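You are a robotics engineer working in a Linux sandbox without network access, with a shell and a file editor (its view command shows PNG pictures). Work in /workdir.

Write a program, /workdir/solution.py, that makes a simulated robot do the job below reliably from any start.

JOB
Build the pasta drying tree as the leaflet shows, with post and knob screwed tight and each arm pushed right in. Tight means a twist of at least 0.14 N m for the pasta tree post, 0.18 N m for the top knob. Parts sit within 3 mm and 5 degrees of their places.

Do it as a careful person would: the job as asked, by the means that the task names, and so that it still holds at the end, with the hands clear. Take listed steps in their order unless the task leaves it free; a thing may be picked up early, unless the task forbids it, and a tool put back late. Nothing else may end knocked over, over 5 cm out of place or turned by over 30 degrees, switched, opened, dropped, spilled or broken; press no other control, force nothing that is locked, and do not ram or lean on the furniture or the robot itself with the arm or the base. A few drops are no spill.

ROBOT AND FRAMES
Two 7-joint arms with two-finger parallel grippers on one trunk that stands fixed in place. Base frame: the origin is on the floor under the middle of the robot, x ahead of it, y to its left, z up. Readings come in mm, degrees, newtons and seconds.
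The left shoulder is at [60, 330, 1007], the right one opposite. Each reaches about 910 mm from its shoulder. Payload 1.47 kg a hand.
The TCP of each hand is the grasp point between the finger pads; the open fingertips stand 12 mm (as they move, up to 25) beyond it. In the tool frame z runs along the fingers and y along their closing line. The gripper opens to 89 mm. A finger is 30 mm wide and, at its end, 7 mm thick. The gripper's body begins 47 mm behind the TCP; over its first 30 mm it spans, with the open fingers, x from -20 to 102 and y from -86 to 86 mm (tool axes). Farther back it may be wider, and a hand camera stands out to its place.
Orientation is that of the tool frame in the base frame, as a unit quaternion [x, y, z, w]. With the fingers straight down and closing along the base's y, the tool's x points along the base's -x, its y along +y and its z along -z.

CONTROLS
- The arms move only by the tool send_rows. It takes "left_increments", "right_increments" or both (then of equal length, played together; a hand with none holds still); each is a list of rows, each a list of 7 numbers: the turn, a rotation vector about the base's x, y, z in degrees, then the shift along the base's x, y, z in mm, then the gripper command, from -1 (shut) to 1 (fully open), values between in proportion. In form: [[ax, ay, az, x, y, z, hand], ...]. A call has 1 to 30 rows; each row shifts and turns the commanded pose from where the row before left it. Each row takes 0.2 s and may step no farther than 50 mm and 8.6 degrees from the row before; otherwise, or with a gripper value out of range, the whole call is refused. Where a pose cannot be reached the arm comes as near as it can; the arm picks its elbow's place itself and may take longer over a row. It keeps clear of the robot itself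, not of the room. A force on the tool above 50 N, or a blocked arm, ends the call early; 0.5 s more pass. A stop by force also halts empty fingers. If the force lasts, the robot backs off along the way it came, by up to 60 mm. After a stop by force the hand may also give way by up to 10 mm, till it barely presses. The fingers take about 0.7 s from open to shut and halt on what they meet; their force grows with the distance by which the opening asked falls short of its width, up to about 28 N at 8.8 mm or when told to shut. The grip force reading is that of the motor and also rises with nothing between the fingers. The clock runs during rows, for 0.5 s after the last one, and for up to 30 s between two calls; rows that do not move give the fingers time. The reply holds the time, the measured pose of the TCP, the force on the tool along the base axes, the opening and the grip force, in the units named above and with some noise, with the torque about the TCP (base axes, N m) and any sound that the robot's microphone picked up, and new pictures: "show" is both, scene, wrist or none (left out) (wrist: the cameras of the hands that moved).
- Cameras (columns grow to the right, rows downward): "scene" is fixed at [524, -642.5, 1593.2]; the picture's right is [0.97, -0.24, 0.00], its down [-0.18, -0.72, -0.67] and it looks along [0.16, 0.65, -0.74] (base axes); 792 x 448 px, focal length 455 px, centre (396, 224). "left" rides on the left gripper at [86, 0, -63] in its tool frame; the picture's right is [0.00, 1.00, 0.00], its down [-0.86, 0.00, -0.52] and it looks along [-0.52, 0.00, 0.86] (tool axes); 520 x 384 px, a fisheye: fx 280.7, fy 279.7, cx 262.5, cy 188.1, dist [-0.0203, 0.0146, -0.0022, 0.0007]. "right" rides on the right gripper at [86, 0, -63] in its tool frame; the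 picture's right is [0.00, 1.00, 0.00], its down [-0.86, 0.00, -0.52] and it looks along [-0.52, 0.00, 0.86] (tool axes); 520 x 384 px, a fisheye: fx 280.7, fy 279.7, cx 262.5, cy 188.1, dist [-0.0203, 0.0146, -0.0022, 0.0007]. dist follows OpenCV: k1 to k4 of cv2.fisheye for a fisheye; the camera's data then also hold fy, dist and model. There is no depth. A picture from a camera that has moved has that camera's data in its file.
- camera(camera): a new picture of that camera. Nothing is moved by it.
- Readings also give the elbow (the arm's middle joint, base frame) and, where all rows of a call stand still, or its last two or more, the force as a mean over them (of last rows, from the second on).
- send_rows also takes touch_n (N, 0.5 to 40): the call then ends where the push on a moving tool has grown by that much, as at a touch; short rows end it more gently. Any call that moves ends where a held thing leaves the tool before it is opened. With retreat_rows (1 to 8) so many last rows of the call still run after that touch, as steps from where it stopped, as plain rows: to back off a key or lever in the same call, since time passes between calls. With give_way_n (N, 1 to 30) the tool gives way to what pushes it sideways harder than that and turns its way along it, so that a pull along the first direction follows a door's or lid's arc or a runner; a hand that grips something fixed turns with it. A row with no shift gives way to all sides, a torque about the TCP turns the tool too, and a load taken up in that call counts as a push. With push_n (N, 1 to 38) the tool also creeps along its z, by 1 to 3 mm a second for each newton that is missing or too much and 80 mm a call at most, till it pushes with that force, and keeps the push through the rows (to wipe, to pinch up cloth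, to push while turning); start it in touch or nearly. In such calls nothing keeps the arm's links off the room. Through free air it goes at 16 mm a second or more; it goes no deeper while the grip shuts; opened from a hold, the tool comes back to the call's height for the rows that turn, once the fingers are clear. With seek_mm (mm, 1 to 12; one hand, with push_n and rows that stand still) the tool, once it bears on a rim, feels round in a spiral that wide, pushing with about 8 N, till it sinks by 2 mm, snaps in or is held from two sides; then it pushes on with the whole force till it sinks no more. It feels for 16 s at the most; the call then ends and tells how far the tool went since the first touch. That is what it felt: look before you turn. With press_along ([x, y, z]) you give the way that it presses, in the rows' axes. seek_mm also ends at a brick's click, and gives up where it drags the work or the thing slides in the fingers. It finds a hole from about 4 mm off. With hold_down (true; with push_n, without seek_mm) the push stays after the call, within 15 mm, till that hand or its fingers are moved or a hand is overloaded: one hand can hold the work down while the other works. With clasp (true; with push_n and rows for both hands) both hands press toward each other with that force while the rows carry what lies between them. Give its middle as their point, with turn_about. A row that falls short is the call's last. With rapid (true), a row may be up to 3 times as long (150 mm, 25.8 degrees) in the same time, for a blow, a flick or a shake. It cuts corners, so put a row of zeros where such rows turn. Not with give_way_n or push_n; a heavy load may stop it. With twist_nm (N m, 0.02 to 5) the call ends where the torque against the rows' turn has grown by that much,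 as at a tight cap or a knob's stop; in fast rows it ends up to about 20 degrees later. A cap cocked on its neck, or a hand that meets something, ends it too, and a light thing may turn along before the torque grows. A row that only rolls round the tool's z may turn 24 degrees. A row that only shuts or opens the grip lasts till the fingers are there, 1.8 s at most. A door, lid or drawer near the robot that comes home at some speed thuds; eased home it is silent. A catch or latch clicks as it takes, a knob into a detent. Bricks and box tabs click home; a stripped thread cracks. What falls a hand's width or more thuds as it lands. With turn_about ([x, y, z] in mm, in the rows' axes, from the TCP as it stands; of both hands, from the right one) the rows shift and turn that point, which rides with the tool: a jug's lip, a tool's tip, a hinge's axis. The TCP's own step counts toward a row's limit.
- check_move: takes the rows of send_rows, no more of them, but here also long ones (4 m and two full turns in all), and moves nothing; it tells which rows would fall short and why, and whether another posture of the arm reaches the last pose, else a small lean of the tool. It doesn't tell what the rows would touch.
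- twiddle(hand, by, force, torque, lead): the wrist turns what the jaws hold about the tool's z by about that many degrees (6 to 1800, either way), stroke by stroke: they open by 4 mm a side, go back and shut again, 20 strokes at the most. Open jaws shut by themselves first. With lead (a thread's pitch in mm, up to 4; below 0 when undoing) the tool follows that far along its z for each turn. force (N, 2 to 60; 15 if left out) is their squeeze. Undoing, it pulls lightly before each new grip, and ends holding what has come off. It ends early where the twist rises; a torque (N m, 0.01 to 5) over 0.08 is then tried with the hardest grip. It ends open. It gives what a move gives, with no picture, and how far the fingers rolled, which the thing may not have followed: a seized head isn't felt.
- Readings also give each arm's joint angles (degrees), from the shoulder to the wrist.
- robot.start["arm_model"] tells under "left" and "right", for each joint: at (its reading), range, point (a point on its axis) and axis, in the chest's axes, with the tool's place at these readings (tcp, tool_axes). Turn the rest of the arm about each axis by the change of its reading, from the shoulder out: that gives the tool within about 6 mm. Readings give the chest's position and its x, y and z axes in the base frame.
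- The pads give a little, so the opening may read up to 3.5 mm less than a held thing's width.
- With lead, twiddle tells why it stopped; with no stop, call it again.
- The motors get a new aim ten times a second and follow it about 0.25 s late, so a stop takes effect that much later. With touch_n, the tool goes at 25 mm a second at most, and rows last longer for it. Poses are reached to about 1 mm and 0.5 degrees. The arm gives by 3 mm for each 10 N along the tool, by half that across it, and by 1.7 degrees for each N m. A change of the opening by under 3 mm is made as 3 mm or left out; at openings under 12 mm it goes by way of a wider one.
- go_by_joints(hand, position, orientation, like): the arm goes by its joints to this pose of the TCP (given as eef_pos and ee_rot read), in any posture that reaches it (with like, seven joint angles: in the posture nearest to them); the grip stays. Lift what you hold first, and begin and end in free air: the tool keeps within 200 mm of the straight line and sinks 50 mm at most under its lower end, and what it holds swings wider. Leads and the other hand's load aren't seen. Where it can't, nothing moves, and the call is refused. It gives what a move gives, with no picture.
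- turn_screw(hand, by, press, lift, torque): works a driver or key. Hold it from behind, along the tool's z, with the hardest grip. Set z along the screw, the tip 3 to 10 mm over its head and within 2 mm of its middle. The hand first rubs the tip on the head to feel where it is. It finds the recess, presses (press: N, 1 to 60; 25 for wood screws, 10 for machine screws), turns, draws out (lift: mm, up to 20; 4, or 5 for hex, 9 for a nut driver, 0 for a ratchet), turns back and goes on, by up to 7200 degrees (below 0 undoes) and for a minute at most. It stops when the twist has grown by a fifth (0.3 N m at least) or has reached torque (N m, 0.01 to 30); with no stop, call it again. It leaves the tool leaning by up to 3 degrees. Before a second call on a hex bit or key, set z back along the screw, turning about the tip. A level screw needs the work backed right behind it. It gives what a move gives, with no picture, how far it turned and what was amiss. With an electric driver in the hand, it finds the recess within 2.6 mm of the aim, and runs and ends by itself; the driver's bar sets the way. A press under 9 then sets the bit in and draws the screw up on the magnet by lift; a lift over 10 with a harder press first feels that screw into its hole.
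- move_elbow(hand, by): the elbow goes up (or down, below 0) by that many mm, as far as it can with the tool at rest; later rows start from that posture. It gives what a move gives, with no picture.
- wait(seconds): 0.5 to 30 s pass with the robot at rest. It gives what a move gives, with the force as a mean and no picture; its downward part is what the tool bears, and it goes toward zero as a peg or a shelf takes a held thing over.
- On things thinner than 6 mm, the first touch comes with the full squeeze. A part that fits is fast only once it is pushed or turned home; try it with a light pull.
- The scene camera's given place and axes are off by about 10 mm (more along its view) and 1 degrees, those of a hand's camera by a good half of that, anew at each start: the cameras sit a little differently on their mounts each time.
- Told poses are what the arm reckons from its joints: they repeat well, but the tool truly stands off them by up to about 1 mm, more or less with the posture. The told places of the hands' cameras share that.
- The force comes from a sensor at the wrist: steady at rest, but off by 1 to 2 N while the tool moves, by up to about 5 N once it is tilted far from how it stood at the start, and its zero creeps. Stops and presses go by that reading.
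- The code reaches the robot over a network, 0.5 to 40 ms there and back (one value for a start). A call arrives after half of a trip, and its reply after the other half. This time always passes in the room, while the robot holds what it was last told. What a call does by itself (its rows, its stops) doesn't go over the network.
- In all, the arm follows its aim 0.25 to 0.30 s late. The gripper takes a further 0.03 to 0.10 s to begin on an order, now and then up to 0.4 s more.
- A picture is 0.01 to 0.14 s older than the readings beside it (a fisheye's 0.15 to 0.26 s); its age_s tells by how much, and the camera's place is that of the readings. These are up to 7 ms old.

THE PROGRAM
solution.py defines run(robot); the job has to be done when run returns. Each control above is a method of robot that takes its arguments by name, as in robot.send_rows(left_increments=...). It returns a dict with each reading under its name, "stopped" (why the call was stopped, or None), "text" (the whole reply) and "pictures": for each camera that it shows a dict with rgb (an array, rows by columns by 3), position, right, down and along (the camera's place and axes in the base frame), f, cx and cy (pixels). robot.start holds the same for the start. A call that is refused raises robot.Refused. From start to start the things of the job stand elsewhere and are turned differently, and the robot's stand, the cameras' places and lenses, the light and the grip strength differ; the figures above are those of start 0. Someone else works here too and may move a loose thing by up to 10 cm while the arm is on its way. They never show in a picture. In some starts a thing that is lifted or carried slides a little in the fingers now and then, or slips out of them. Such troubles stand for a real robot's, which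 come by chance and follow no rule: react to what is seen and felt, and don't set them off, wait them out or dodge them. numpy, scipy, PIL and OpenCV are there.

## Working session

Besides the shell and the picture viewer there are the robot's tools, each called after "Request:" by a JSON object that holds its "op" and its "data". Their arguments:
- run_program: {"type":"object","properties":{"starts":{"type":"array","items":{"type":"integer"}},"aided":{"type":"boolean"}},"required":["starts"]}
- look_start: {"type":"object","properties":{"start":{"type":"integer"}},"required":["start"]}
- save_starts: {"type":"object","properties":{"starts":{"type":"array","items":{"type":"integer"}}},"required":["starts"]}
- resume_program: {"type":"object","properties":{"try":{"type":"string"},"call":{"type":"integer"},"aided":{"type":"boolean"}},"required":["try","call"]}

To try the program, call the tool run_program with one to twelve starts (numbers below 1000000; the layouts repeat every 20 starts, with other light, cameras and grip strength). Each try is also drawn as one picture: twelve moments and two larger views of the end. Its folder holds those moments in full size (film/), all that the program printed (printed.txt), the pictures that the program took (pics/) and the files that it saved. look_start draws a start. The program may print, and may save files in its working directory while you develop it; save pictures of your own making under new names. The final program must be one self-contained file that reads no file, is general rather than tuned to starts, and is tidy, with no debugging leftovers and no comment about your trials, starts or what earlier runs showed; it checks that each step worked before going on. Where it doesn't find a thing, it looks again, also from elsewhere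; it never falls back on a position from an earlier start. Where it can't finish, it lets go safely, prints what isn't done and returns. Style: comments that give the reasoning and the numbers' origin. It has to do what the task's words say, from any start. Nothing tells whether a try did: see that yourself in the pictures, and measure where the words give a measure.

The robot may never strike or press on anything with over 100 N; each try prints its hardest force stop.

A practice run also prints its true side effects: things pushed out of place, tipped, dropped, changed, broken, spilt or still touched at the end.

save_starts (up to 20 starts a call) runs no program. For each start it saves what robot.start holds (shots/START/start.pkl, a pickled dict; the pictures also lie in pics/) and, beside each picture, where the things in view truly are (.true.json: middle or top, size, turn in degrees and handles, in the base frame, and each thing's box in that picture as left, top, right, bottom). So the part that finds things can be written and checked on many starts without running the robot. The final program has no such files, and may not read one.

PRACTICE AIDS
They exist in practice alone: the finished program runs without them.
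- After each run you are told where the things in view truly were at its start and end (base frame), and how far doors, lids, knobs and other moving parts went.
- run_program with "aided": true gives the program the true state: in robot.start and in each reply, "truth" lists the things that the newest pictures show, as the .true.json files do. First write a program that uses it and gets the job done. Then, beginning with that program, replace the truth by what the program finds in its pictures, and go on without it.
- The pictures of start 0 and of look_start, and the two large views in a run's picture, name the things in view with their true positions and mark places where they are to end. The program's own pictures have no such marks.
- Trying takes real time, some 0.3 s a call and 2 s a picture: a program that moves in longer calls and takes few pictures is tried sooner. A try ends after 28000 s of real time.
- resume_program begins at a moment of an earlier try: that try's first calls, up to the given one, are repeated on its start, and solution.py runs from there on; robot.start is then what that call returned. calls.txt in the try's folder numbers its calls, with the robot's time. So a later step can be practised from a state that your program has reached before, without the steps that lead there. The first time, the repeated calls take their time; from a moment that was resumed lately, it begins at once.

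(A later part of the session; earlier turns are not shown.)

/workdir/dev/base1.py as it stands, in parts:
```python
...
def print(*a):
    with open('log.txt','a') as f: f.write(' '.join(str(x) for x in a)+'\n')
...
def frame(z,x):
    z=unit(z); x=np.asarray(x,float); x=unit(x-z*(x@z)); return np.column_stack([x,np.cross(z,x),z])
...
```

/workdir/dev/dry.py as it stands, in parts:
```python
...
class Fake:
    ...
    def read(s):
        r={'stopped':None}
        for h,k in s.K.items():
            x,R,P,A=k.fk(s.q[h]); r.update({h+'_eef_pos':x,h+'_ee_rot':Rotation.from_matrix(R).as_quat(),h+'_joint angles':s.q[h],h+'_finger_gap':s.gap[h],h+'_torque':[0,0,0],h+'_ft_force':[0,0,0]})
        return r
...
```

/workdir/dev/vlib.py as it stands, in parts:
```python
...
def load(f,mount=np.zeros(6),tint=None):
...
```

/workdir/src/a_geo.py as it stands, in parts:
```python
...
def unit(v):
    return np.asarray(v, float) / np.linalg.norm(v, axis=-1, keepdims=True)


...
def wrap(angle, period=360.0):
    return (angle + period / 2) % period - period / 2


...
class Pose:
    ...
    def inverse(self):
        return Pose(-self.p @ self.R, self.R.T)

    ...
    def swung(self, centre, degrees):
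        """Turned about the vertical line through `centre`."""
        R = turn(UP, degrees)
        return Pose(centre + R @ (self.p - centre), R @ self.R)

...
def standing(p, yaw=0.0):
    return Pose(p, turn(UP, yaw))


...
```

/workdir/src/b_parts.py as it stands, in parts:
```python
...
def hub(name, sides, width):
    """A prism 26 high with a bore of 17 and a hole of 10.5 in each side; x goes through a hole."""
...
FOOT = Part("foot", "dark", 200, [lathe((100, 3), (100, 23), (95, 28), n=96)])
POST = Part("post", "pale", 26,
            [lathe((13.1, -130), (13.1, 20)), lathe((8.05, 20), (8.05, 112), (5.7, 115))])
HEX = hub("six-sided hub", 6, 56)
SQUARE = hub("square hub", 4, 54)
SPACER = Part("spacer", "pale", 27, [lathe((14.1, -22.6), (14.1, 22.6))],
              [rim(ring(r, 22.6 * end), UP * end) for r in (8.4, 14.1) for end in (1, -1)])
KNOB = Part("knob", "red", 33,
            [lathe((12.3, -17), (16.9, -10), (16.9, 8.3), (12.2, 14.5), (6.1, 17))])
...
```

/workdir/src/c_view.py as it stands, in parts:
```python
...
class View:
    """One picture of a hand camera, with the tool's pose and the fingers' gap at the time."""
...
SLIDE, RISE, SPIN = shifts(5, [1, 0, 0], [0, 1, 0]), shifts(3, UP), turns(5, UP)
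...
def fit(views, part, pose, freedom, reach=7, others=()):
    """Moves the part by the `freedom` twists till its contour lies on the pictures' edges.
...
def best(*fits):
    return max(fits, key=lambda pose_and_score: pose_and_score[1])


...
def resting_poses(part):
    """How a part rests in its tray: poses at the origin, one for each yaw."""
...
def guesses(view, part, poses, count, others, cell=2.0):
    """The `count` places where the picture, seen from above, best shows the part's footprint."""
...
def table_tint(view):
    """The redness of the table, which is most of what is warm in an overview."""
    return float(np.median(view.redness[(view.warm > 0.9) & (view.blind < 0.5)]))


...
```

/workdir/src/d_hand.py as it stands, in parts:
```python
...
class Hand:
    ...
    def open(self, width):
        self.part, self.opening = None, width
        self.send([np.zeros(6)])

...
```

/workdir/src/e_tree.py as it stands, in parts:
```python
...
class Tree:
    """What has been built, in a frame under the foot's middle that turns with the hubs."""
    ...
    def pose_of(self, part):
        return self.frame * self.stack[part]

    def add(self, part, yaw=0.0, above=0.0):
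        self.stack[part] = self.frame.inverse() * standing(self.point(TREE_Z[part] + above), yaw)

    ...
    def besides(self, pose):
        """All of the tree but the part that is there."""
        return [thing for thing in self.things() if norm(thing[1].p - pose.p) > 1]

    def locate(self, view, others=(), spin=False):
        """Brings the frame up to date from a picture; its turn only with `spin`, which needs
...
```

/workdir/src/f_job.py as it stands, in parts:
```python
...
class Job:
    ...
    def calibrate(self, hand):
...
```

Request:
{"op": "run_program", "data": {"starts": [100,101,102,103,104,105,106,107,108,109,110,111], "aided": false}}

```text
start 100: the program ran to its end; ended at 1780 s after 1250 calls; force stops 0; side effects: none; picture: runs/044_start100/film.png
truly, at the start (base frame, mm): pasta tree foot middle [699.0, 87.0, 761.0], turned -164.0 degrees; six-sided hub middle [596.0, -115.0, 757.0], turned -89.0 degrees; long drying arm middle [678.0, 526.0, 761.0], turned -1.0 degrees; long drying arm middle [677.0, 491.0, 761.0], turned -1.0 degrees; long drying arm middle [676.0, 456.0, 761.0], turned -1.0 degrees; long drying arm middle [676.0, 421.0, 761.0], turned -1.0 degrees; long drying arm middle [675.0, 386.0, 761.0], turned -1.0 degrees; long drying arm middle [674.0, 351.0, 761.0], turned -1.0 degrees; square hub middle [696.0, -113.0, 757.0], turned -89.0 degrees; short drying arm middle [632.0, -210.0, 761.0], turned 1.0 degrees; short drying arm middle [633.0, -245.0, 761.0], turned 1.0 degrees; short drying arm middle [634.0, -280.0, 761.0], turned 1.0 degrees; short drying arm middle [634.0, -315.0, 761.0], turned 1.0 degrees; spacer sleeve middle [791.0, -112.0, 766.0], turned -89.0 degrees; pasta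 tree post middle [673.0, 304.0, 766.0], turned -91.0 degrees; top knob middle [792.0, -202.0, 761.0], turned -89.0 degrees
truly, at the end (base frame, mm): pasta tree foot middle [642.0, 60.0, 761.0], turned -156.0 degrees; six-sided hub middle [642.0, 60.0, 931.0], turned -60.0 degrees; long drying arm middle [536.0, 60.0, 928.0], turned 0.0 degrees; long drying arm middle [590.0, -33.0, 928.0], turned 61.0 degrees; long drying arm middle [590.0, 153.0, 928.0], turned -61.0 degrees; long drying arm middle [697.0, 150.0, 928.0], turned -122.0 degrees; long drying arm middle [692.0, -33.0, 928.0], turned -62.0 degrees; long drying arm middle [748.0, 58.0, 927.0], turned -1.0 degrees; square hub middle [642.0, 60.0, 1002.0], turned -90.0 degrees; short drying arm middle [721.0, 61.0, 1000.0], turned 1.0 degrees; short drying arm middle [642.0, 139.0, 999.0], turned 89.0 degrees; short drying arm middle [643.0, -19.0, 999.0], turned 91.0 degrees; short drying arm middle [563.0, 60.0, 999.0], turned 0.0 degrees; spacer sleeve middle [642.0, 60.0, 967.0], turned -73.0 degrees; pasta tree post middle [642.0, 60.0, 898.0], turned -100.0 degrees; top knob middle [642.0, 60.0, 1032.0], turned -80.0 degrees

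start 101: the program ran to its end; ended at 1803 s after 1256 calls; force stops 0; side effects: none; picture: runs/044_start101/film.png
truly, at the start (base frame, mm): pasta tree foot middle [724.0, 62.0, 761.0], turned -99.0 degrees; six-sided hub middle [646.0, -181.0, 757.0], turned -90.0 degrees; long drying arm middle [744.0, 474.0, 761.0], turned -2.0 degrees; long drying arm middle [743.0, 439.0, 761.0], turned -2.0 degrees; long drying arm middle [741.0, 404.0, 761.0], turned -2.0 degrees; long drying arm middle [740.0, 369.0, 761.0], turned -2.0 degrees; long drying arm middle [739.0, 334.0, 761.0], turned -2.0 degrees; long drying arm middle [738.0, 299.0, 761.0], turned -2.0 degrees; square hub middle [746.0, -180.0, 757.0], turned -90.0 degrees; short drying arm middle [682.0, -276.0, 761.0], turned 0.0 degrees; short drying arm middle [682.0, -311.0, 761.0], turned 0.0 degrees; short drying arm middle [683.0, -346.0, 761.0], turned 0.0 degrees; short drying arm middle [683.0, -381.0, 761.0], turned 0.0 degrees; spacer sleeve middle [841.0, -179.0, 766.0], turned -90.0 degrees; pasta tree post middle [736.0, 253.0, 766.0], turned -92.0 degrees; top knob middle [842.0, -269.0, 761.0], turned -90.0 degrees
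truly, at the end (base frame, mm): pasta tree foot middle [666.0, 40.0, 761.0], turned -87.0 degrees; six-sided hub middle [667.0, 40.0, 931.0], turned -60.0 degrees; long drying arm middle [561.0, 38.0, 928.0], turned 1.0 degrees; long drying arm middle [611.0, 130.0, 928.0], turned -58.0 degrees; long drying arm middle [616.0, -53.0, 928.0], turned 62.0 degrees; long drying arm middle [719.0, 132.0, 928.0], turned -120.0 degrees; long drying arm middle [717.0, -54.0, 928.0], turned -62.0 degrees; long drying arm middle [773.0, 40.0, 927.0], turned 0.0 degrees; square hub middle [667.0, 39.0, 1002.0], turned -89.0 degrees; short drying arm middle [745.0, 41.0, 1000.0], turned 1.0 degrees; short drying arm middle [667.0, 120.0, 1000.0], turned 89.0 degrees; short drying arm middle [667.0, -39.0, 999.0], turned 90.0 degrees; short drying arm middle [588.0, 39.0, 1000.0], turned 0.0 degrees; spacer sleeve middle [666.0, 39.0, 967.0], turned -77.0 degrees; pasta tree post middle [666.0, 40.0, 898.0], turned -96.0 degrees; top knob middle [666.0, 40.0, 1032.0], turned -71.0 degrees

start 102: the program ran to its end; ended at 1762 s after 1275 calls; force stops 0; side effects: none; picture: runs/044_start102/film.png
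truly, at the start (base frame, mm): pasta tree foot middle [689.0, 38.0, 761.0], turned -92.0 degrees; six-sided hub middle [595.0, -165.0, 757.0], turned -90.0 degrees; long drying arm middle [679.0, 480.0, 761.0], turned 4.0 degrees; long drying arm middle [682.0, 445.0, 761.0], turned 4.0 degrees; long drying arm middle [685.0, 410.0, 761.0], turned 4.0 degrees; long drying arm middle [687.0, 375.0, 761.0], turned 4.0 degrees; long drying arm middle [690.0, 341.0, 761.0], turned 4.0 degrees; long drying arm middle [692.0, 306.0, 761.0], turned 4.0 degrees; square hub middle [695.0, -165.0, 757.0], turned -90.0 degrees; short drying arm middle [630.0, -261.0, 761.0], turned 0.0 degrees; short drying arm middle [630.0, -296.0, 761.0], turned 0.0 degrees; short drying arm middle [630.0, -331.0, 761.0], turned 0.0 degrees; short drying arm middle [630.0, -366.0, 761.0], turned 0.0 degrees; spacer sleeve middle [790.0, -165.0, 766.0], turned -90.0 degrees; pasta tree post middle [696.0, 260.0, 766.0], turned -86.0 degrees; top knob middle [790.0, -255.0, 761.0], turned -90.0 degrees
truly, at the end (base frame, mm): pasta tree foot middle [643.0, 40.0, 761.0], turned -85.0 degrees; six-sided hub middle [642.0, 40.0, 931.0], turned -60.0 degrees; long drying arm middle [536.0, 41.0, 928.0], turned 0.0 degrees; long drying arm middle [588.0, 131.0, 928.0], turned -59.0 degrees; long drying arm middle [593.0, -54.0, 927.0], turned 63.0 degrees; long drying arm middle [694.0, 133.0, 928.0], turned -119.0 degrees; long drying arm middle [695.0, -52.0, 927.0], turned -60.0 degrees; long drying arm middle [748.0, 38.0, 928.0], turned -1.0 degrees; square hub middle [643.0, 40.0, 1002.0], turned -90.0 degrees; short drying arm middle [722.0, 41.0, 999.0], turned 0.0 degrees; short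 drying arm middle [644.0, 119.0, 999.0], turned 88.0 degrees; short drying arm middle [643.0, -38.0, 1000.0], turned 90.0 degrees; short drying arm middle [564.0, 40.0, 1000.0], turned 0.0 degrees; spacer sleeve middle [643.0, 40.0, 967.0], turned -71.0 degrees; pasta tree post middle [643.0, 40.0, 898.0], turned -101.0 degrees; top knob middle [643.0, 40.0, 1032.0], turned -76.0 degrees

start 103: the program ran to its end; ended at 1776 s after 1249 calls; force stops 0; side effects: none; picture: runs/044_start103/film.png
truly, at the start (base frame, mm): pasta tree foot middle [691.0, 39.0, 761.0], turned 16.0 degrees; six-sided hub middle [589.0, -173.0, 757.0], turned -87.0 degrees; long drying arm middle [687.0, 485.0, 761.0], turned -1.0 degrees; long drying arm middle [686.0, 450.0, 761.0], turned -1.0 degrees; long drying arm middle [686.0, 415.0, 761.0], turned -1.0 degrees; long drying arm middle [685.0, 380.0, 761.0], turned -1.0 degrees; long drying arm middle [685.0, 345.0, 761.0], turned -1.0 degrees; long drying arm middle [684.0, 310.0, 761.0], turned -1.0 degrees; square hub middle [689.0, -167.0, 757.0], turned -87.0 degrees; short drying arm middle [630.0, -266.0, 761.0], turned 3.0 degrees; short drying arm middle [632.0, -301.0, 761.0], turned 3.0 degrees; short drying arm middle [634.0, -336.0, 761.0], turned 3.0 degrees; short drying arm middle [636.0, -371.0, 761.0], turned 3.0 degrees; spacer sleeve middle [784.0, -161.0, 766.0], turned -87.0 degrees; pasta tree post middle [683.0, 264.0, 766.0], turned -91.0 degrees; top knob middle [789.0, -251.0, 761.0], turned -87.0 degrees
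truly, at the end (base frame, mm): pasta tree foot middle [640.0, 38.0, 761.0], turned 23.0 degrees; six-sided hub middle [640.0, 38.0, 931.0], turned -61.0 degrees; long drying arm middle [534.0, 41.0, 928.0], turned -1.0 degrees; long drying arm middle [590.0, 132.0, 928.0], turned -62.0 degrees; long drying arm middle [583.0, -51.0, 928.0], turned 57.0 degrees; long drying arm middle [697.0, 128.0, 928.0], turned -123.0 degrees; long drying arm middle [688.0, -56.0, 927.0], turned -63.0 degrees; long drying arm middle [746.0, 35.0, 927.0], turned -2.0 degrees; square hub middle [639.0, 39.0, 1002.0], turned -91.0 degrees; short drying arm middle [718.0, 37.0, 999.0], turned -2.0 degrees; short drying arm middle [642.0, 118.0, 999.0], turned 87.0 degrees; short drying arm middle [561.0, 41.0, 999.0], turned -1.0 degrees; short drying arm middle [637.0, -40.0, 999.0], turned 89.0 degrees; spacer sleeve middle [639.0, 39.0, 967.0], turned -73.0 degrees; pasta tree post middle [640.0, 38.0, 898.0], turned -105.0 degrees; top knob middle [640.0, 38.0, 1032.0], turned -75.0 degrees

start 104: the program ran to its end; ended at 1697 s after 1217 calls; force stops 0; side effects: none; picture: runs/044_start104/film.png
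truly, at the start (base frame, mm): pasta tree foot middle [705.0, 92.0, 761.0], turned -74.0 degrees; six-sided hub middle [592.0, -128.0, 757.0], turned -89.0 degrees; long drying arm middle [680.0, 542.0, 761.0], turned 1.0 degrees; long drying arm middle [680.0, 507.0, 761.0], turned 1.0 degrees; long drying arm middle [681.0, 472.0, 761.0], turned 1.0 degrees; long drying arm middle [681.0, 437.0, 761.0], turned 1.0 degrees; long drying arm middle [682.0, 402.0, 761.0], turned 1.0 degrees; long drying arm middle [683.0, 367.0, 761.0], turned 1.0 degrees; square hub middle [692.0, -127.0, 757.0], turned -89.0 degrees; short drying arm middle [628.0, -224.0, 761.0], turned 1.0 degrees; short drying arm middle [628.0, -259.0, 761.0], turned 1.0 degrees; short drying arm middle [628.0, -294.0, 761.0], turned 1.0 degrees; short drying arm middle [629.0, -329.0, 761.0], turned 1.0 degrees; spacer sleeve middle [787.0, -126.0, 766.0], turned -89.0 degrees; pasta tree post middle [683.0, 321.0, 766.0], turned -89.0 degrees; top knob middle [788.0, -216.0, 761.0], turned -89.0 degrees
truly, at the end (base frame, mm): pasta tree foot middle [640.0, 42.0, 761.0], turned -73.0 degrees; six-sided hub middle [640.0, 43.0, 931.0], turned -65.0 degrees; long drying arm middle [534.0, 49.0, 928.0], turned -3.0 degrees; long drying arm middle [596.0, 140.0, 928.0], turned -66.0 degrees; long drying arm middle [579.0, -44.0, 928.0], turned 55.0 degrees; long drying arm middle [703.0, 128.0, 928.0], turned -126.0 degrees; long drying arm middle [687.0, -52.0, 928.0], turned -63.0 degrees; long drying arm middle [746.0, 36.0, 928.0], turned -3.0 degrees; square hub middle [640.0, 42.0, 1002.0], turned -96.0 degrees; short drying arm middle [719.0, 36.0, 999.0], turned -4.0 degrees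; short drying arm middle [650.0, 120.0, 1000.0], turned 83.0 degrees; short drying arm middle [632.0, -36.0, 999.0], turned 84.0 degrees; short drying arm middle [562.0, 51.0, 1000.0], turned -6.0 degrees; spacer sleeve middle [640.0, 42.0, 967.0], turned -79.0 degrees; pasta tree post middle [640.0, 42.0, 898.0], turned -104.0 degrees; top knob middle [640.0, 42.0, 1032.0], turned -107.0 degrees

start 105: the program ran to its end; ended at 1681 s after 1198 calls; force stops 0; side effects: none; picture: runs/044_start105/film.png
truly, at the start (base frame, mm): pasta tree foot middle [648.0, 33.0, 761.0], turned -95.0 degrees; six-sided hub middle [586.0, -176.0, 757.0], turned -90.0 degrees; long drying arm middle [686.0, 462.0, 761.0], turned 1.0 degrees; long drying arm middle [686.0, 427.0, 761.0], turned 1.0 degrees; long drying arm middle [687.0, 392.0, 761.0], turned 1.0 degrees; long drying arm middle [687.0, 357.0, 761.0], turned 1.0 degrees; long drying arm middle [688.0, 322.0, 761.0], turned 1.0 degrees; long drying arm middle [689.0, 287.0, 761.0], turned 1.0 degrees; square hub middle [686.0, -175.0, 757.0], turned -90.0 degrees; short drying arm middle [622.0, -271.0, 761.0], turned 0.0 degrees; short drying arm middle [622.0, -306.0, 761.0], turned 0.0 degrees; short drying arm middle [622.0, -341.0, 761.0], turned 0.0 degrees; short drying arm middle [623.0, -376.0, 761.0], turned 0.0 degrees; spacer sleeve middle [781.0, -174.0, 766.0], turned -90.0 degrees; pasta tree post middle [689.0, 241.0, 766.0], turned -89.0 degrees; top knob middle [782.0, -264.0, 761.0], turned -90.0 degrees
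truly, at the end (base frame, mm): pasta tree foot middle [642.0, 38.0, 761.0], turned -84.0 degrees; six-sided hub middle [642.0, 38.0, 931.0], turned -58.0 degrees; long drying arm middle [536.0, 35.0, 928.0], turned 1.0 degrees; long drying arm middle [588.0, 129.0, 928.0], turned -59.0 degrees; long drying arm middle [595.0, -57.0, 928.0], turned 64.0 degrees; long drying arm middle [692.0, 132.0, 928.0], turned -118.0 degrees; long drying arm middle [696.0, -54.0, 928.0], turned -60.0 degrees; long drying arm middle [749.0, 44.0, 927.0], turned 4.0 degrees; square hub middle [642.0, 38.0, 1002.0], turned -88.0 degrees; short drying arm middle [720.0, 41.0, 999.0], turned 2.0 degrees; short drying arm middle [641.0, 117.0, 999.0], turned 90.0 degrees; short drying arm middle [646.0, -40.0, 999.0], turned 93.0 degrees; short drying arm middle [563.0, 36.0, 1000.0], turned 2.0 degrees; spacer sleeve middle [642.0, 38.0, 967.0], turned -69.0 degrees; pasta tree post middle [642.0, 38.0, 898.0], turned -103.0 degrees; top knob middle [642.0, 38.0, 1032.0], turned -71.0 degrees

start 106: the program ran to its end; ended at 1732 s after 1195 calls; force stops 0; side effects: none; picture: runs/044_start106/film.png
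truly, at the start (base frame, mm): pasta tree foot middle [733.0, -90.0, 761.0], turned -91.0 degrees; six-sided hub middle [652.0, -266.0, 757.0], turned -90.0 degrees; long drying arm middle [735.0, 389.0, 761.0], turned 2.0 degrees; long drying arm middle [736.0, 354.0, 761.0], turned 2.0 degrees; long drying arm middle [737.0, 319.0, 761.0], turned 2.0 degrees; long drying arm middle [739.0, 284.0, 761.0], turned 2.0 degrees; long drying arm middle [740.0, 249.0, 761.0], turned 2.0 degrees; long drying arm middle [741.0, 214.0, 761.0], turned 2.0 degrees; square hub middle [752.0, -265.0, 757.0], turned -90.0 degrees; short drying arm middle [687.0, -361.0, 761.0], turned 0.0 degrees; short drying arm middle [687.0, -396.0, 761.0], turned 0.0 degrees; short drying arm middle [687.0, -431.0, 761.0], turned 0.0 degrees; short drying arm middle [687.0, -466.0, 761.0], turned 0.0 degrees; spacer sleeve middle [847.0, -265.0, 766.0], turned -90.0 degrees; pasta tree post middle [742.0, 168.0, 766.0], turned -88.0 degrees; top knob middle [847.0, -355.0, 761.0], turned -90.0 degrees
truly, at the end (base frame, mm): pasta tree foot middle [671.0, 15.0, 761.0], turned -72.0 degrees; six-sided hub middle [671.0, 16.0, 931.0], turned -47.0 degrees; long drying arm middle [599.0, 94.0, 927.0], turned -47.0 degrees; long drying arm middle [568.0, -8.0, 928.0], turned 13.0 degrees; long drying arm middle [703.0, 117.0, 927.0], turned -108.0 degrees; long drying arm middle [639.0, -85.0, 927.0], turned 72.0 degrees; long drying arm middle [775.0, 36.0, 928.0], turned 11.0 degrees; long drying arm middle [742.0, -64.0, 927.0], turned -49.0 degrees; square hub middle [671.0, 15.0, 1002.0], turned -88.0 degrees; short drying arm middle [750.0, 17.0, 999.0], turned 1.0 degrees;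 short drying arm middle [671.0, 94.0, 999.0], turned 90.0 degrees; short drying arm middle [673.0, -63.0, 999.0], turned 91.0 degrees; short drying arm middle [593.0, 14.0, 999.0], turned 1.0 degrees; spacer sleeve middle [671.0, 15.0, 967.0], turned -56.0 degrees; pasta tree post middle [671.0, 15.0, 898.0], turned -99.0 degrees; top knob middle [671.0, 15.0, 1032.0], turned -56.0 degrees

start 107: the program ran to its end; ended at 1718 s after 1235 calls; force stops 0; side effects: none; picture: runs/044_start107/film.png
truly, at the start (base frame, mm): pasta tree foot middle [681.0, -13.0, 761.0], turned -21.0 degrees; six-sided hub middle [588.0, -231.0, 757.0], turned -89.0 degrees; long drying arm middle [673.0, 425.0, 761.0], turned 0.0 degrees; long drying arm middle [673.0, 390.0, 761.0], turned 0.0 degrees; long drying arm middle [673.0, 355.0, 761.0], turned 0.0 degrees; long drying arm middle [673.0, 320.0, 761.0], turned 0.0 degrees; long drying arm middle [673.0, 285.0, 761.0], turned 0.0 degrees; long drying arm middle [672.0, 250.0, 761.0], turned 0.0 degrees; square hub middle [688.0, -230.0, 757.0], turned -89.0 degrees; short drying arm middle [624.0, -326.0, 761.0], turned 1.0 degrees; short drying arm middle [624.0, -361.0, 761.0], turned 1.0 degrees; short drying arm middle [624.0, -396.0, 761.0], turned 1.0 degrees; short drying arm middle [625.0, -431.0, 761.0], turned 1.0 degrees; spacer sleeve middle [783.0, -229.0, 766.0], turned -89.0 degrees; pasta tree post middle [672.0, 204.0, 766.0], turned -90.0 degrees; top knob middle [784.0, -319.0, 761.0], turned -89.0 degrees
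truly, at the end (base frame, mm): pasta tree foot middle [641.0, 40.0, 761.0], turned -13.0 degrees; six-sided hub middle [641.0, 40.0, 931.0], turned -59.0 degrees; long drying arm middle [535.0, 38.0, 928.0], turned 1.0 degrees; long drying arm middle [587.0, 131.0, 928.0], turned -59.0 degrees; long drying arm middle [590.0, -54.0, 928.0], turned 61.0 degrees; long drying arm middle [694.0, 132.0, 927.0], turned -120.0 degrees; long drying arm middle [697.0, -51.0, 928.0], turned -58.0 degrees; long drying arm middle [747.0, 43.0, 927.0], turned 2.0 degrees; square hub middle [641.0, 40.0, 1002.0], turned -89.0 degrees; short drying arm middle [719.0, 41.0, 999.0], turned 1.0 degrees; short drying arm middle [641.0, 118.0, 999.0], turned 89.0 degrees; short drying arm middle [642.0, -39.0, 1000.0], turned 91.0 degrees; short drying arm middle [562.0, 39.0, 1000.0], turned 1.0 degrees; spacer sleeve middle [641.0, 40.0, 967.0], turned -64.0 degrees; pasta tree post middle [641.0, 40.0, 898.0], turned -108.0 degrees; top knob middle [641.0, 40.0, 1032.0], turned -73.0 degrees

start 108: the program ran to its end; ended at 1675 s after 1215 calls; force stops 0; side effects: none; picture: runs/044_start108/film.png
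truly, at the start (base frame, mm): pasta tree foot middle [641.0, 103.0, 761.0], turned 57.0 degrees; six-sided hub middle [586.0, -128.0, 757.0], turned -87.0 degrees; long drying arm middle [670.0, 540.0, 761.0], turned 3.0 degrees; long drying arm middle [672.0, 505.0, 761.0], turned 3.0 degrees; long drying arm middle [674.0, 470.0, 761.0], turned 3.0 degrees; long drying arm middle [676.0, 435.0, 761.0], turned 3.0 degrees; long drying arm middle [678.0, 400.0, 761.0], turned 3.0 degrees; long drying arm middle [680.0, 365.0, 761.0], turned 3.0 degrees; square hub middle [686.0, -124.0, 757.0], turned -87.0 degrees; short drying arm middle [625.0, -222.0, 761.0], turned 3.0 degrees; short drying arm middle [627.0, -257.0, 761.0], turned 3.0 degrees; short drying arm middle [629.0, -292.0, 761.0], turned 3.0 degrees; short drying arm middle [630.0, -327.0, 761.0], turned 3.0 degrees; spacer sleeve middle [781.0, -119.0, 766.0], turned -87.0 degrees; pasta tree post middle [683.0, 319.0, 766.0], turned -86.0 degrees; top knob middle [785.0, -209.0, 761.0], turned -87.0 degrees
truly, at the end (base frame, mm): pasta tree foot middle [641.0, 47.0, 761.0], turned 58.0 degrees; six-sided hub middle [641.0, 47.0, 931.0], turned -60.0 degrees; long drying arm middle [535.0, 48.0, 928.0], turned -1.0 degrees; long drying arm middle [590.0, 140.0, 928.0], turned -61.0 degrees; long drying arm middle [590.0, -46.0, 927.0], turned 61.0 degrees; long drying arm middle [695.0, 138.0, 928.0], turned -121.0 degrees; long drying arm middle [696.0, -44.0, 928.0], turned -59.0 degrees; long drying arm middle [747.0, 47.0, 928.0], turned 0.0 degrees; square hub middle [642.0, 47.0, 1002.0], turned -90.0 degrees; short drying arm middle [720.0, 46.0, 999.0], turned 0.0 degrees; short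 drying arm middle [642.0, 125.0, 999.0], turned 89.0 degrees; short drying arm middle [643.0, -32.0, 999.0], turned 91.0 degrees; short drying arm middle [563.0, 45.0, 1000.0], turned 1.0 degrees; spacer sleeve middle [641.0, 47.0, 967.0], turned -72.0 degrees; pasta tree post middle [641.0, 47.0, 898.0], turned -103.0 degrees; top knob middle [641.0, 47.0, 1032.0], turned -71.0 degrees

start 109: the program ran to its end; ended at 1708 s after 1233 calls; force stops 0; side effects: none; picture: runs/044_start109/film.png
truly, at the start (base frame, mm): pasta tree foot middle [716.0, 64.0, 761.0], turned -102.0 degrees; six-sided hub middle [632.0, -170.0, 757.0], turned -88.0 degrees; long drying arm middle [735.0, 463.0, 761.0], turned 0.0 degrees; long drying arm middle [736.0, 428.0, 761.0], turned 0.0 degrees; long drying arm middle [736.0, 393.0, 761.0], turned 0.0 degrees; long drying arm middle [736.0, 358.0, 761.0], turned 0.0 degrees; long drying arm middle [736.0, 323.0, 761.0], turned 0.0 degrees; long drying arm middle [736.0, 288.0, 761.0], turned 0.0 degrees; square hub middle [732.0, -166.0, 757.0], turned -88.0 degrees; short drying arm middle [670.0, -264.0, 761.0], turned 2.0 degrees; short drying arm middle [671.0, -299.0, 761.0], turned 2.0 degrees; short drying arm middle [673.0, -334.0, 761.0], turned 2.0 degrees; short drying arm middle [674.0, -369.0, 761.0], turned 2.0 degrees; spacer sleeve middle [827.0, -163.0, 766.0], turned -88.0 degrees; pasta tree post middle [737.0, 241.0, 766.0], turned -90.0 degrees; top knob middle [830.0, -253.0, 761.0], turned -88.0 degrees
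truly, at the end (base frame, mm): pasta tree foot middle [653.0, 40.0, 761.0], turned -88.0 degrees; six-sided hub middle [653.0, 40.0, 931.0], turned -59.0 degrees; long drying arm middle [547.0, 40.0, 928.0], turned 0.0 degrees; long drying arm middle [599.0, 132.0, 928.0], turned -60.0 degrees; long drying arm middle [603.0, -53.0, 928.0], turned 62.0 degrees; long drying arm middle [706.0, 133.0, 928.0], turned -120.0 degrees; long drying arm middle [704.0, -52.0, 928.0], turned -61.0 degrees; long drying arm middle [759.0, 42.0, 927.0], turned 1.0 degrees; square hub middle [652.0, 40.0, 1002.0], turned -89.0 degrees; short drying arm middle [731.0, 41.0, 999.0], turned 0.0 degrees; short drying arm middle [653.0, 119.0, 999.0], turned 89.0 degrees; short drying arm middle [654.0, -38.0, 1000.0], turned 91.0 degrees; short drying arm middle [574.0, 40.0, 1000.0], turned 1.0 degrees; spacer sleeve middle [653.0, 40.0, 967.0], turned -68.0 degrees; pasta tree post middle [653.0, 40.0, 898.0], turned -94.0 degrees; top knob middle [653.0, 40.0, 1032.0], turned -71.0 degrees

start 110: the program ran to its end; ended at 1688 s after 1197 calls; force stops 0; side effects: none; picture: runs/044_start110/film.png
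truly, at the start (base frame, mm): pasta tree foot middle [667.0, 53.0, 761.0], turned 169.0 degrees; six-sided hub middle [598.0, -159.0, 757.0], turned -93.0 degrees; long drying arm middle [685.0, 480.0, 761.0], turned -1.0 degrees; long drying arm middle [685.0, 445.0, 761.0], turned -1.0 degrees; long drying arm middle [685.0, 410.0, 761.0], turned -1.0 degrees; long drying arm middle [684.0, 375.0, 761.0], turned -1.0 degrees; long drying arm middle [684.0, 340.0, 761.0], turned -1.0 degrees; long drying arm middle [684.0, 305.0, 761.0], turned -1.0 degrees; square hub middle [698.0, -165.0, 757.0], turned -93.0 degrees; short drying arm middle [627.0, -256.0, 761.0], turned -3.0 degrees; short drying arm middle [625.0, -291.0, 761.0], turned -3.0 degrees; short drying arm middle [623.0, -326.0, 761.0], turned -3.0 degrees; short drying arm middle [621.0, -361.0, 761.0], turned -3.0 degrees; spacer sleeve middle [793.0, -170.0, 766.0], turned -93.0 degrees; pasta tree post middle [683.0, 259.0, 766.0], turned -91.0 degrees; top knob middle [787.0, -260.0, 761.0], turned -93.0 degrees
truly, at the end (base frame, mm): pasta tree foot middle [639.0, 41.0, 761.0], turned 176.0 degrees; six-sided hub middle [639.0, 41.0, 931.0], turned -60.0 degrees; long drying arm middle [533.0, 42.0, 929.0], turned 0.0 degrees; long drying arm middle [584.0, 132.0, 928.0], turned -59.0 degrees; long drying arm middle [584.0, -50.0, 928.0], turned 59.0 degrees; long drying arm middle [692.0, 133.0, 927.0], turned -120.0 degrees; long drying arm middle [691.0, -52.0, 927.0], turned -61.0 degrees; long drying arm middle [745.0, 42.0, 928.0], turned 0.0 degrees; square hub middle [639.0, 41.0, 1002.0], turned -90.0 degrees; short drying arm middle [718.0, 41.0, 999.0], turned 0.0 degrees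; short drying arm middle [641.0, 120.0, 999.0], turned 89.0 degrees; short drying arm middle [640.0, -38.0, 1000.0], turned 91.0 degrees; short drying arm middle [561.0, 41.0, 999.0], turned 0.0 degrees; spacer sleeve middle [639.0, 41.0, 967.0], turned -74.0 degrees; pasta tree post middle [639.0, 41.0, 898.0], turned -104.0 degrees; top knob middle [639.0, 41.0, 1032.0], turned -73.0 degrees

start 111: the program ran to its end; ended at 1721 s after 1238 calls; force stops 0; side effects: none; picture: runs/044_start111/film.png
truly, at the start (base frame, mm): pasta tree foot middle [666.0, 52.0, 761.0], turned 95.0 degrees; six-sided hub middle [596.0, -164.0, 757.0], turned -91.0 degrees; long drying arm middle [676.0, 485.0, 761.0], turned 0.0 degrees; long drying arm middle [676.0, 450.0, 761.0], turned 0.0 degrees; long drying arm middle [676.0, 415.0, 761.0], turned 0.0 degrees; long drying arm middle [676.0, 380.0, 761.0], turned 0.0 degrees; long drying arm middle [676.0, 345.0, 761.0], turned 0.0 degrees; long drying arm middle [676.0, 310.0, 761.0], turned 0.0 degrees; square hub middle [696.0, -166.0, 757.0], turned -91.0 degrees; short drying arm middle [629.0, -260.0, 761.0], turned -1.0 degrees; short drying arm middle [628.0, -295.0, 761.0], turned -1.0 degrees; short drying arm middle [627.0, -330.0, 761.0], turned -1.0 degrees; short drying arm middle [626.0, -365.0, 761.0], turned -1.0 degrees; spacer sleeve middle [791.0, -168.0, 766.0], turned -91.0 degrees; pasta tree post middle [676.0, 264.0, 766.0], turned -90.0 degrees; top knob middle [789.0, -258.0, 761.0], turned -91.0 degrees
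truly, at the end (base frame, mm): pasta tree foot middle [638.0, 38.0, 761.0], turned 103.0 degrees; six-sided hub middle [638.0, 38.0, 931.0], turned -60.0 degrees; long drying arm middle [532.0, 41.0, 928.0], turned -2.0 degrees; long drying arm middle [585.0, 130.0, 928.0], turned -60.0 degrees; long drying arm middle [586.0, -54.0, 928.0], turned 61.0 degrees; long drying arm middle [689.0, 131.0, 928.0], turned -118.0 degrees; long drying arm middle [693.0, -53.0, 928.0], turned -58.0 degrees; long drying arm middle [744.0, 40.0, 928.0], turned 1.0 degrees; square hub middle [638.0, 38.0, 1002.0], turned -90.0 degrees; short drying arm middle [716.0, 38.0, 999.0], turned 1.0 degrees; short drying arm middle [639.0, 117.0, 999.0], turned 89.0 degrees; short drying arm middle [638.0, -41.0, 1000.0], turned 90.0 degrees; short drying arm middle [559.0, 40.0, 999.0], turned -1.0 degrees; spacer sleeve middle [638.0, 38.0, 967.0], turned -72.0 degrees; pasta tree post middle [638.0, 38.0, 898.0], turned -104.0 degrees; top knob middle [638.0, 38.0, 1032.0], turned -77.0 degrees
```

```bash
cd /workdir && for d in runs/044_*; do echo "$d: $(cat $d/printed.txt | head -c 300)"; done; ls runs/044_start106 runs/044_start106/film; ls runs/044_start106/pics | wc -l; ls runs/044_start106/pics | sed -n 1,8p; head -c 1500 runs/044_start106/calls.txt; cmp solution.py old/solution_v10.py && echo same
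```

```text
runs/044_start100: 
runs/044_start101: 
runs/044_start102: 
runs/044_start103: 
runs/044_start104: 
runs/044_start105: 
runs/044_start106: 
runs/044_start107: 
runs/044_start108: 
runs/044_start109: 
runs/044_start110: 
runs/044_start111: 
runs/044_start106:
calls.txt
film
film.png
pics
printed.txt
solution.py

runs/044_start106/film:
00_0s.png
01_47s.png
02_95s.png
03_176s.png
04_274s.png
05_416s.png
06_604s.png
07_746s.png
08_920s.png
09_1194s.png
10_1472s.png
11_1732s.png
248
000_left.json
000_left.png
000_right.json
000_right.png
000_scene.json
000_scene.png
006_right.json
006_right.png
1 3.9 s go_by_joints
2 7.0 s go_by_joints
3 9.3 s send_rows
4 10.1 s send_rows
5 10.1 s camera
6 11.9 s send_rows
7 12.7 s send_rows
8 13.5 s send_rows
9 13.5 s camera
10 16.2 s send_rows
11 17.8 s send_rows
12 17.8 s camera
13 19.8 s send_rows
14 20.6 s send_rows
15 20.6 s camera
16 22.4 s send_rows
17 23.2 s send_rows
18 24.0 s send_rows
19 24.0 s camera
20 26.2 s send_rows
21 28.7 s send_rows
22 30.2 s go_by_joints
23 32.4 s send_rows
24 33.2 s send_rows
25 33.2 s camera
26 35.9 s send_rows
27 36.7 s send_rows
28 36.7 s camera
29 38.7 s send_rows
30 39.5 s send_rows
31 39.5 s camera
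32 41.5 s send_rows
33 42.3 s send_rows
34 42.3 s camera
35 44.8 s send_rows
36 46.4 s send_rows
37 47.2 s send_rows
38 47.2 s camera
39 49.4 s send_rows
40 52.7 s send_rows
41 53.8 s go_by_joints
42 55.6 s send_rows
43 56.4 s send_rows
44 57.2 s send_rows
45 57.2 s camera
46 62.0 s send_rows
47 62.8 s send_rows
48 63.6 s send_rows
49 63.6 s camera
50 64.8 s send_rows
51 67.6 s send_rows
52 68.6 s send_rows
53 69.6 s send_rows
54 70.4 s send_rows
55 70.4 s camera
56 71.7 s send_rows
57 73.3 s send_rows
58 76.2 s send_rows
59 79.1 s go_by_joints
60 83.5 s send_rows
61 84.3 s send_rows
62 85.0 s send_rows
63 85.1 s camera
64 87.0 s send_rows
65 88.0 s send_rows
66 89.0 s send_rows
67 90.0 s send_rows
68 91.4 s send_rows
69 92.8 s send_rows
70 95.4 s send_rows
71 96.9 s send_rows
72 98.1 s send_rows
73 99.8 s send_rows
74 102.8 s send_rows
75 105.5 s go_by_joints
76 108.5 s send_rows
77 109.3 s sesame
```

View /workdir/runs/044_start106/film.png

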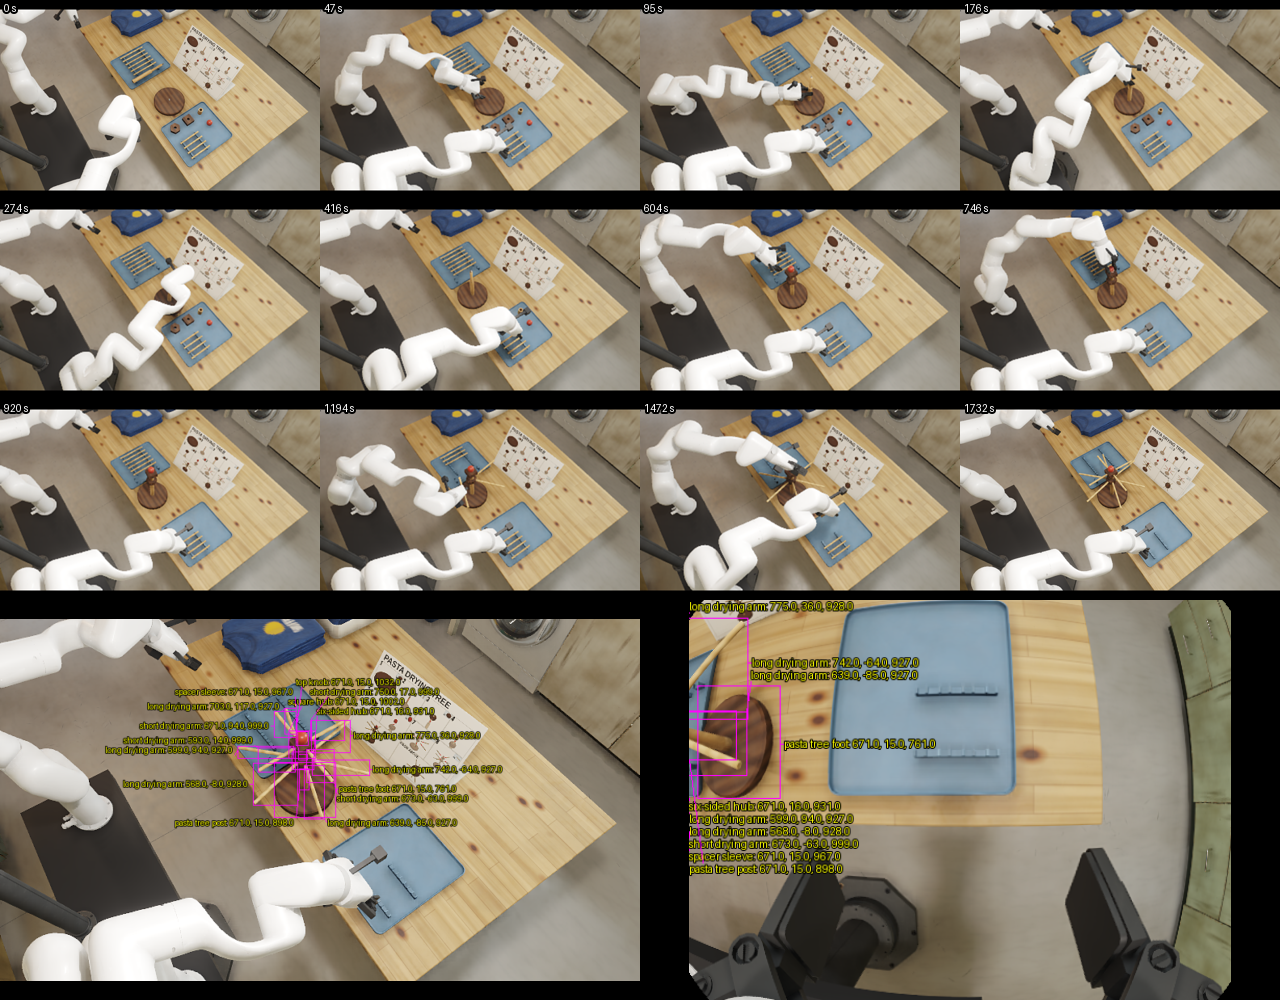

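```bash
cd /workdir && grep camera runs/044_start106/calls.txt | awk '{print $1, $2}' | while read n t; do f=$(ls runs/044_start106/pics/$(printf %03d $((n+1)))_*.png 2>/dev/null | xargs -n1 basename 2>/dev/null); echo -n "$n@${t%.*}:${f%.png} "; done | fold -w 200; echo; cat runs/044_start106/pics/006_right.json; echo; cat runs/044_start106/pics/000_right.json
```

```text
5@10:006_right 9@13: 12@17: 15@20: 19@24: 25@33: 28@36: 31@39: 34@42: 38@47: 45@57:046_left 49@63: 55@70: 63@85: 79@110: 85@118: 100@137: 131@179: 161@224: 195@271: 226@314: 241@338: 255@354: 267@374:
 272@382: 289@408: 295@415: 298@421: 306@429:307_left 313@440: 324@458: 330@466: 333@471: 341@480: 348@491: 356@504: 361@509: 365@515: 373@523:374_right 380@535: 391@549: 397@556: 400@561:401_right 40
6@567: 414@579: 428@596: 433@604: 448@624: 483@672: 516@719: 549@765: 584@814: 621@864: 651@904: 663@923: 674@941: 686@957: 690@963: 707@987: 713@998: 716@1001: 719@1005:720_left 724@1011: 733@1023: 7
37@1032: 759@1068: 765@1076: 769@1081: 780@1093: 789@1106: 793@1115: 811@1146: 816@1154: 820@1159: 831@1170: 840@1185: 844@1194: 865@1229: 870@1237: 873@1241: 878@1247: 886@1261: 890@1270: 907@1299: 9
12@1305: 916@1310: 921@1315: 930@1328: 934@1336:935_left 950@1362: 955@1371: 958@1376: 966@1384: 974@1398:975_left 978@1405:979_left 994@1430: 1001@1440: 1004@1444: 1007@1448: 1018@1459:1019_left 1027
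@1472: 1031@1479: 1053@1514: 1059@1524: 1062@1528: 1071@1537:1072_right 1079@1549: 1083@1557: 1101@1587: 1106@1593: 1110@1598: 1116@1605: 1125@1618: 1129@1626: 1150@1660: 1156@1667: 1160@1674: 1167@16
81:1168_right 1175@1695: 1179@1703: 1194@1729: 
{"position": [600.1, -121.0, 1159.3], "right": [-0.0018, -1.0, -0.0051], "down": [-1.0, 0.0018, -0.0014], "along": [0.0014, 0.0051, -1.0], "f": 280.7, "cx": 262.5, "cy": 188.1, "fy": 279.7, "dist": [-0.0203, 0.0146, -0.0022, 0.0007], "model": "fisheye", "age_s": 0.175}
{"position": [300.8, -253.9, 1138.1], "right": [0.0, 1.0, 0.0006], "down": [0.8552, -0.0004, 0.5183], "along": [0.5183, 0.0006, -0.8552], "f": 280.7, "cx": 262.5, "cy": 188.1, "fy": 279.7, "dist": [-0.0203, 0.0146, -0.0022, 0.0007], "model": "fisheye", "age_s": 0.181}
```

```bash
cd /workdir && cat > dev/t20.py <<'EOF'
# hub yaws through an unaided try, from its own pictures
import sys,json,re
exec(open('dev/vlib.py').read()); exec(open('src/f_job.py').read())
run='runs/'+sys.argv[1]
cams=[(int(l.split()[0]),float(l.split()[1])) for l in open(run+'/calls.txt') if 'camera' in l]
files=sorted([f for f in glob.glob(run+'/pics/*.json') if '000_' not in f.split('/')[-1][:4]],key=lambda f:int(f.split('/')[-1].split('_')[0]))
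print(len(cams),len(files))
MT=Pose([86,0,-63],np.column_stack([[0,1,0],unit([-0.8552,0,-0.5183]),unit([-0.5183,0,0.8552])]))
mount={'left':np.zeros(6),'right':np.zeros(6)}; tint={'left':0,'right':0}
def get(i,gap=88.8):
    f=files[i]; d=json.load(open(f)); d['rgb']=cv2.imread(f[:-4]+'png')[...,::-1].copy(); h=f.split('_')[-1][:-5]
    told=Pose(d['position'],Rotation.from_matrix(np.column_stack([d[k] for k in('right','down','along')])).as_matrix())
    v=View(d,told*MT.inverse(),gap,mount[h],tint[h]); v.side=h; v.name=f; return v
for h,i in(('right',0),('left',5)):
    tint[h]=table_tint(get(i)); V=[get(i+k) for k in range(5)]
    m,foot,s=calibrate(V,guesses(V[0],FOOT,resting_poses(FOOT),1,())[0]); mount[h]=m; print(h,m,foot.p,s)
x,y=map(float,sys.argv[2:4]); t0,t1=map(float,sys.argv[4:6])
for i,(n,t) in enumerate(cams):
    if not t0<t<t1: continue
    v=get(i,60); tr=Tree(standing([x,y,740]))
    for p in(POST,HEX,SPACER,SQUARE,KNOB): tr.add(p)
    tr.locate(v); out=[]
    for hub in(HEX,SQUARE):
        P=tr.pose_of(hub); o=tr.besides(P)
        p,s=best(*[fit([v],hub,P.swung(P.p,a),SLIDE+SPIN,7,o) for a in range(0,360//hub.sides,10)]); out+=[wrap(p.yaw,360/hub.sides),s]
    print(n,int(t),v.name.split('/')[-1][:-5],tr.frame.p[:2],'hex %.1f (%.2f) square %.1f (%.2f)'%tuple(out),'skew %.1f'%wrap(out[2]-out[0],30))
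EOF
timeout 550 python dev/t20.py 044_start106 671 15 430 990
```

```text
121 121
right [ 3.05  4.66  7.26 -0.04  0.17 -0.27] [732.75 -90.96 740.  ] 0.8055555555555556
left [-1.14  1.88  3.81 -0.64 -0.21  0.1 ] [732.93 -90.57 740.  ] 0.8878504672897196
313 440 356_right [671.  15.] hex -2.6 (0.03) square 1.5 (0.22) skew 4.1
324 458 367_right [669.73   9.95] hex 0.8 (0.84) square -2.9 (0.21) skew -3.7
330 466 374_right [669.16   9.94] hex 0.0 (0.00) square 0.0 (0.00) skew 0.0
333 471 377_right [671.1    8.96] hex 0.0 (0.00) square 0.0 (0.00) skew 0.0
341 480 385_right [671.  15.] hex 0.0 (0.00) square 0.0 (0.00) skew 0.0
348 491 393_right [671.  15.] hex 1.5 (0.49) square 1.2 (0.33) skew -0.4
356 504 401_right [669.39  10.36] hex 0.4 (0.87) square 10.6 (0.20) skew 10.2
361 509 406_right [669.26   9.93] hex 0.0 (0.00) square 0.0 (0.00) skew 0.0
365 515 410_right [669.56   9.09] hex 0.0 (0.00) square 0.0 (0.00) skew 0.0
373 523 419_right [671.  15.] hex 0.0 (0.00) square 0.0 (0.00) skew 0.0
380 535 426_right [671.  15.] hex 0.1 (0.84) square -10.3 (0.09) skew -10.4
391 549 438_right [669.87  10.19] hex 0.3 (0.73) square 0.8 (0.93) skew 0.6
397 556 444_right [669.24   9.82] hex 0.0 (0.00) square 0.0 (0.00) skew 0.0
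400 561 447_right [671.  15.] hex 0.0 (0.00) square 0.0 (0.00) skew 0.0
406 567 453_right [671.  15.] hex 0.0 (0.00) square 0.0 (0.00) skew 0.0
414 579 462_right [670.23  10.68] hex 7.5 (0.00) square 0.3 (0.73) skew -7.2
428 596 476_right [669.71  10.25] hex 0.1 (0.66) square 0.8 (0.86) skew 0.7
433 604 482_left [670.03  10.51] hex 0.0 (0.00) square 0.7 (0.59) skew 0.7
448 624 497_left [668.88  10.44] hex 1.5 (0.73) square 0.3 (0.63) skew -1.2
483 672 534_left [669.21  10.26] hex 1.7 (0.78) square 0.3 (0.69) skew -1.4
516 719 568_left [668.88  10.35] hex 0.9 (0.81) square -10.7 (0.67) skew -11.6
549 765 602_left [669.19  10.47] hex 2.2 (0.85) square -10.7 (0.67) skew -12.8
584 814 638_left [669.52  10.18] hex 1.3 (0.78) square -10.7 (0.65) skew -12.0
621 864 676_left [669.38  10.02] hex 0.5 (0.81) square -10.8 (0.68) skew -11.2
651 904 707_left [669.45   9.17] hex 2.0 (0.88) square -11.2 (0.69) skew -13.2
663 923 720_left [668.42   8.27] hex 0.0 (0.00) square -10.3 (0.46) skew -10.3
674 941 731_left [668.4    8.09] hex -3.9 (0.60) square -14.5 (0.80) skew -10.6
686 957 743_left [668.44   8.69] hex -6.8 (0.62) square -17.6 (0.95) skew -10.9
690 963 747_left [668.21   8.38] hex 0.0 (0.00) square -17.7 (0.75) skew 12.3
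707 987 765_left [670.48  15.16] hex 11.5 (0.70) square 0.9 (0.87) skew -10.6
```

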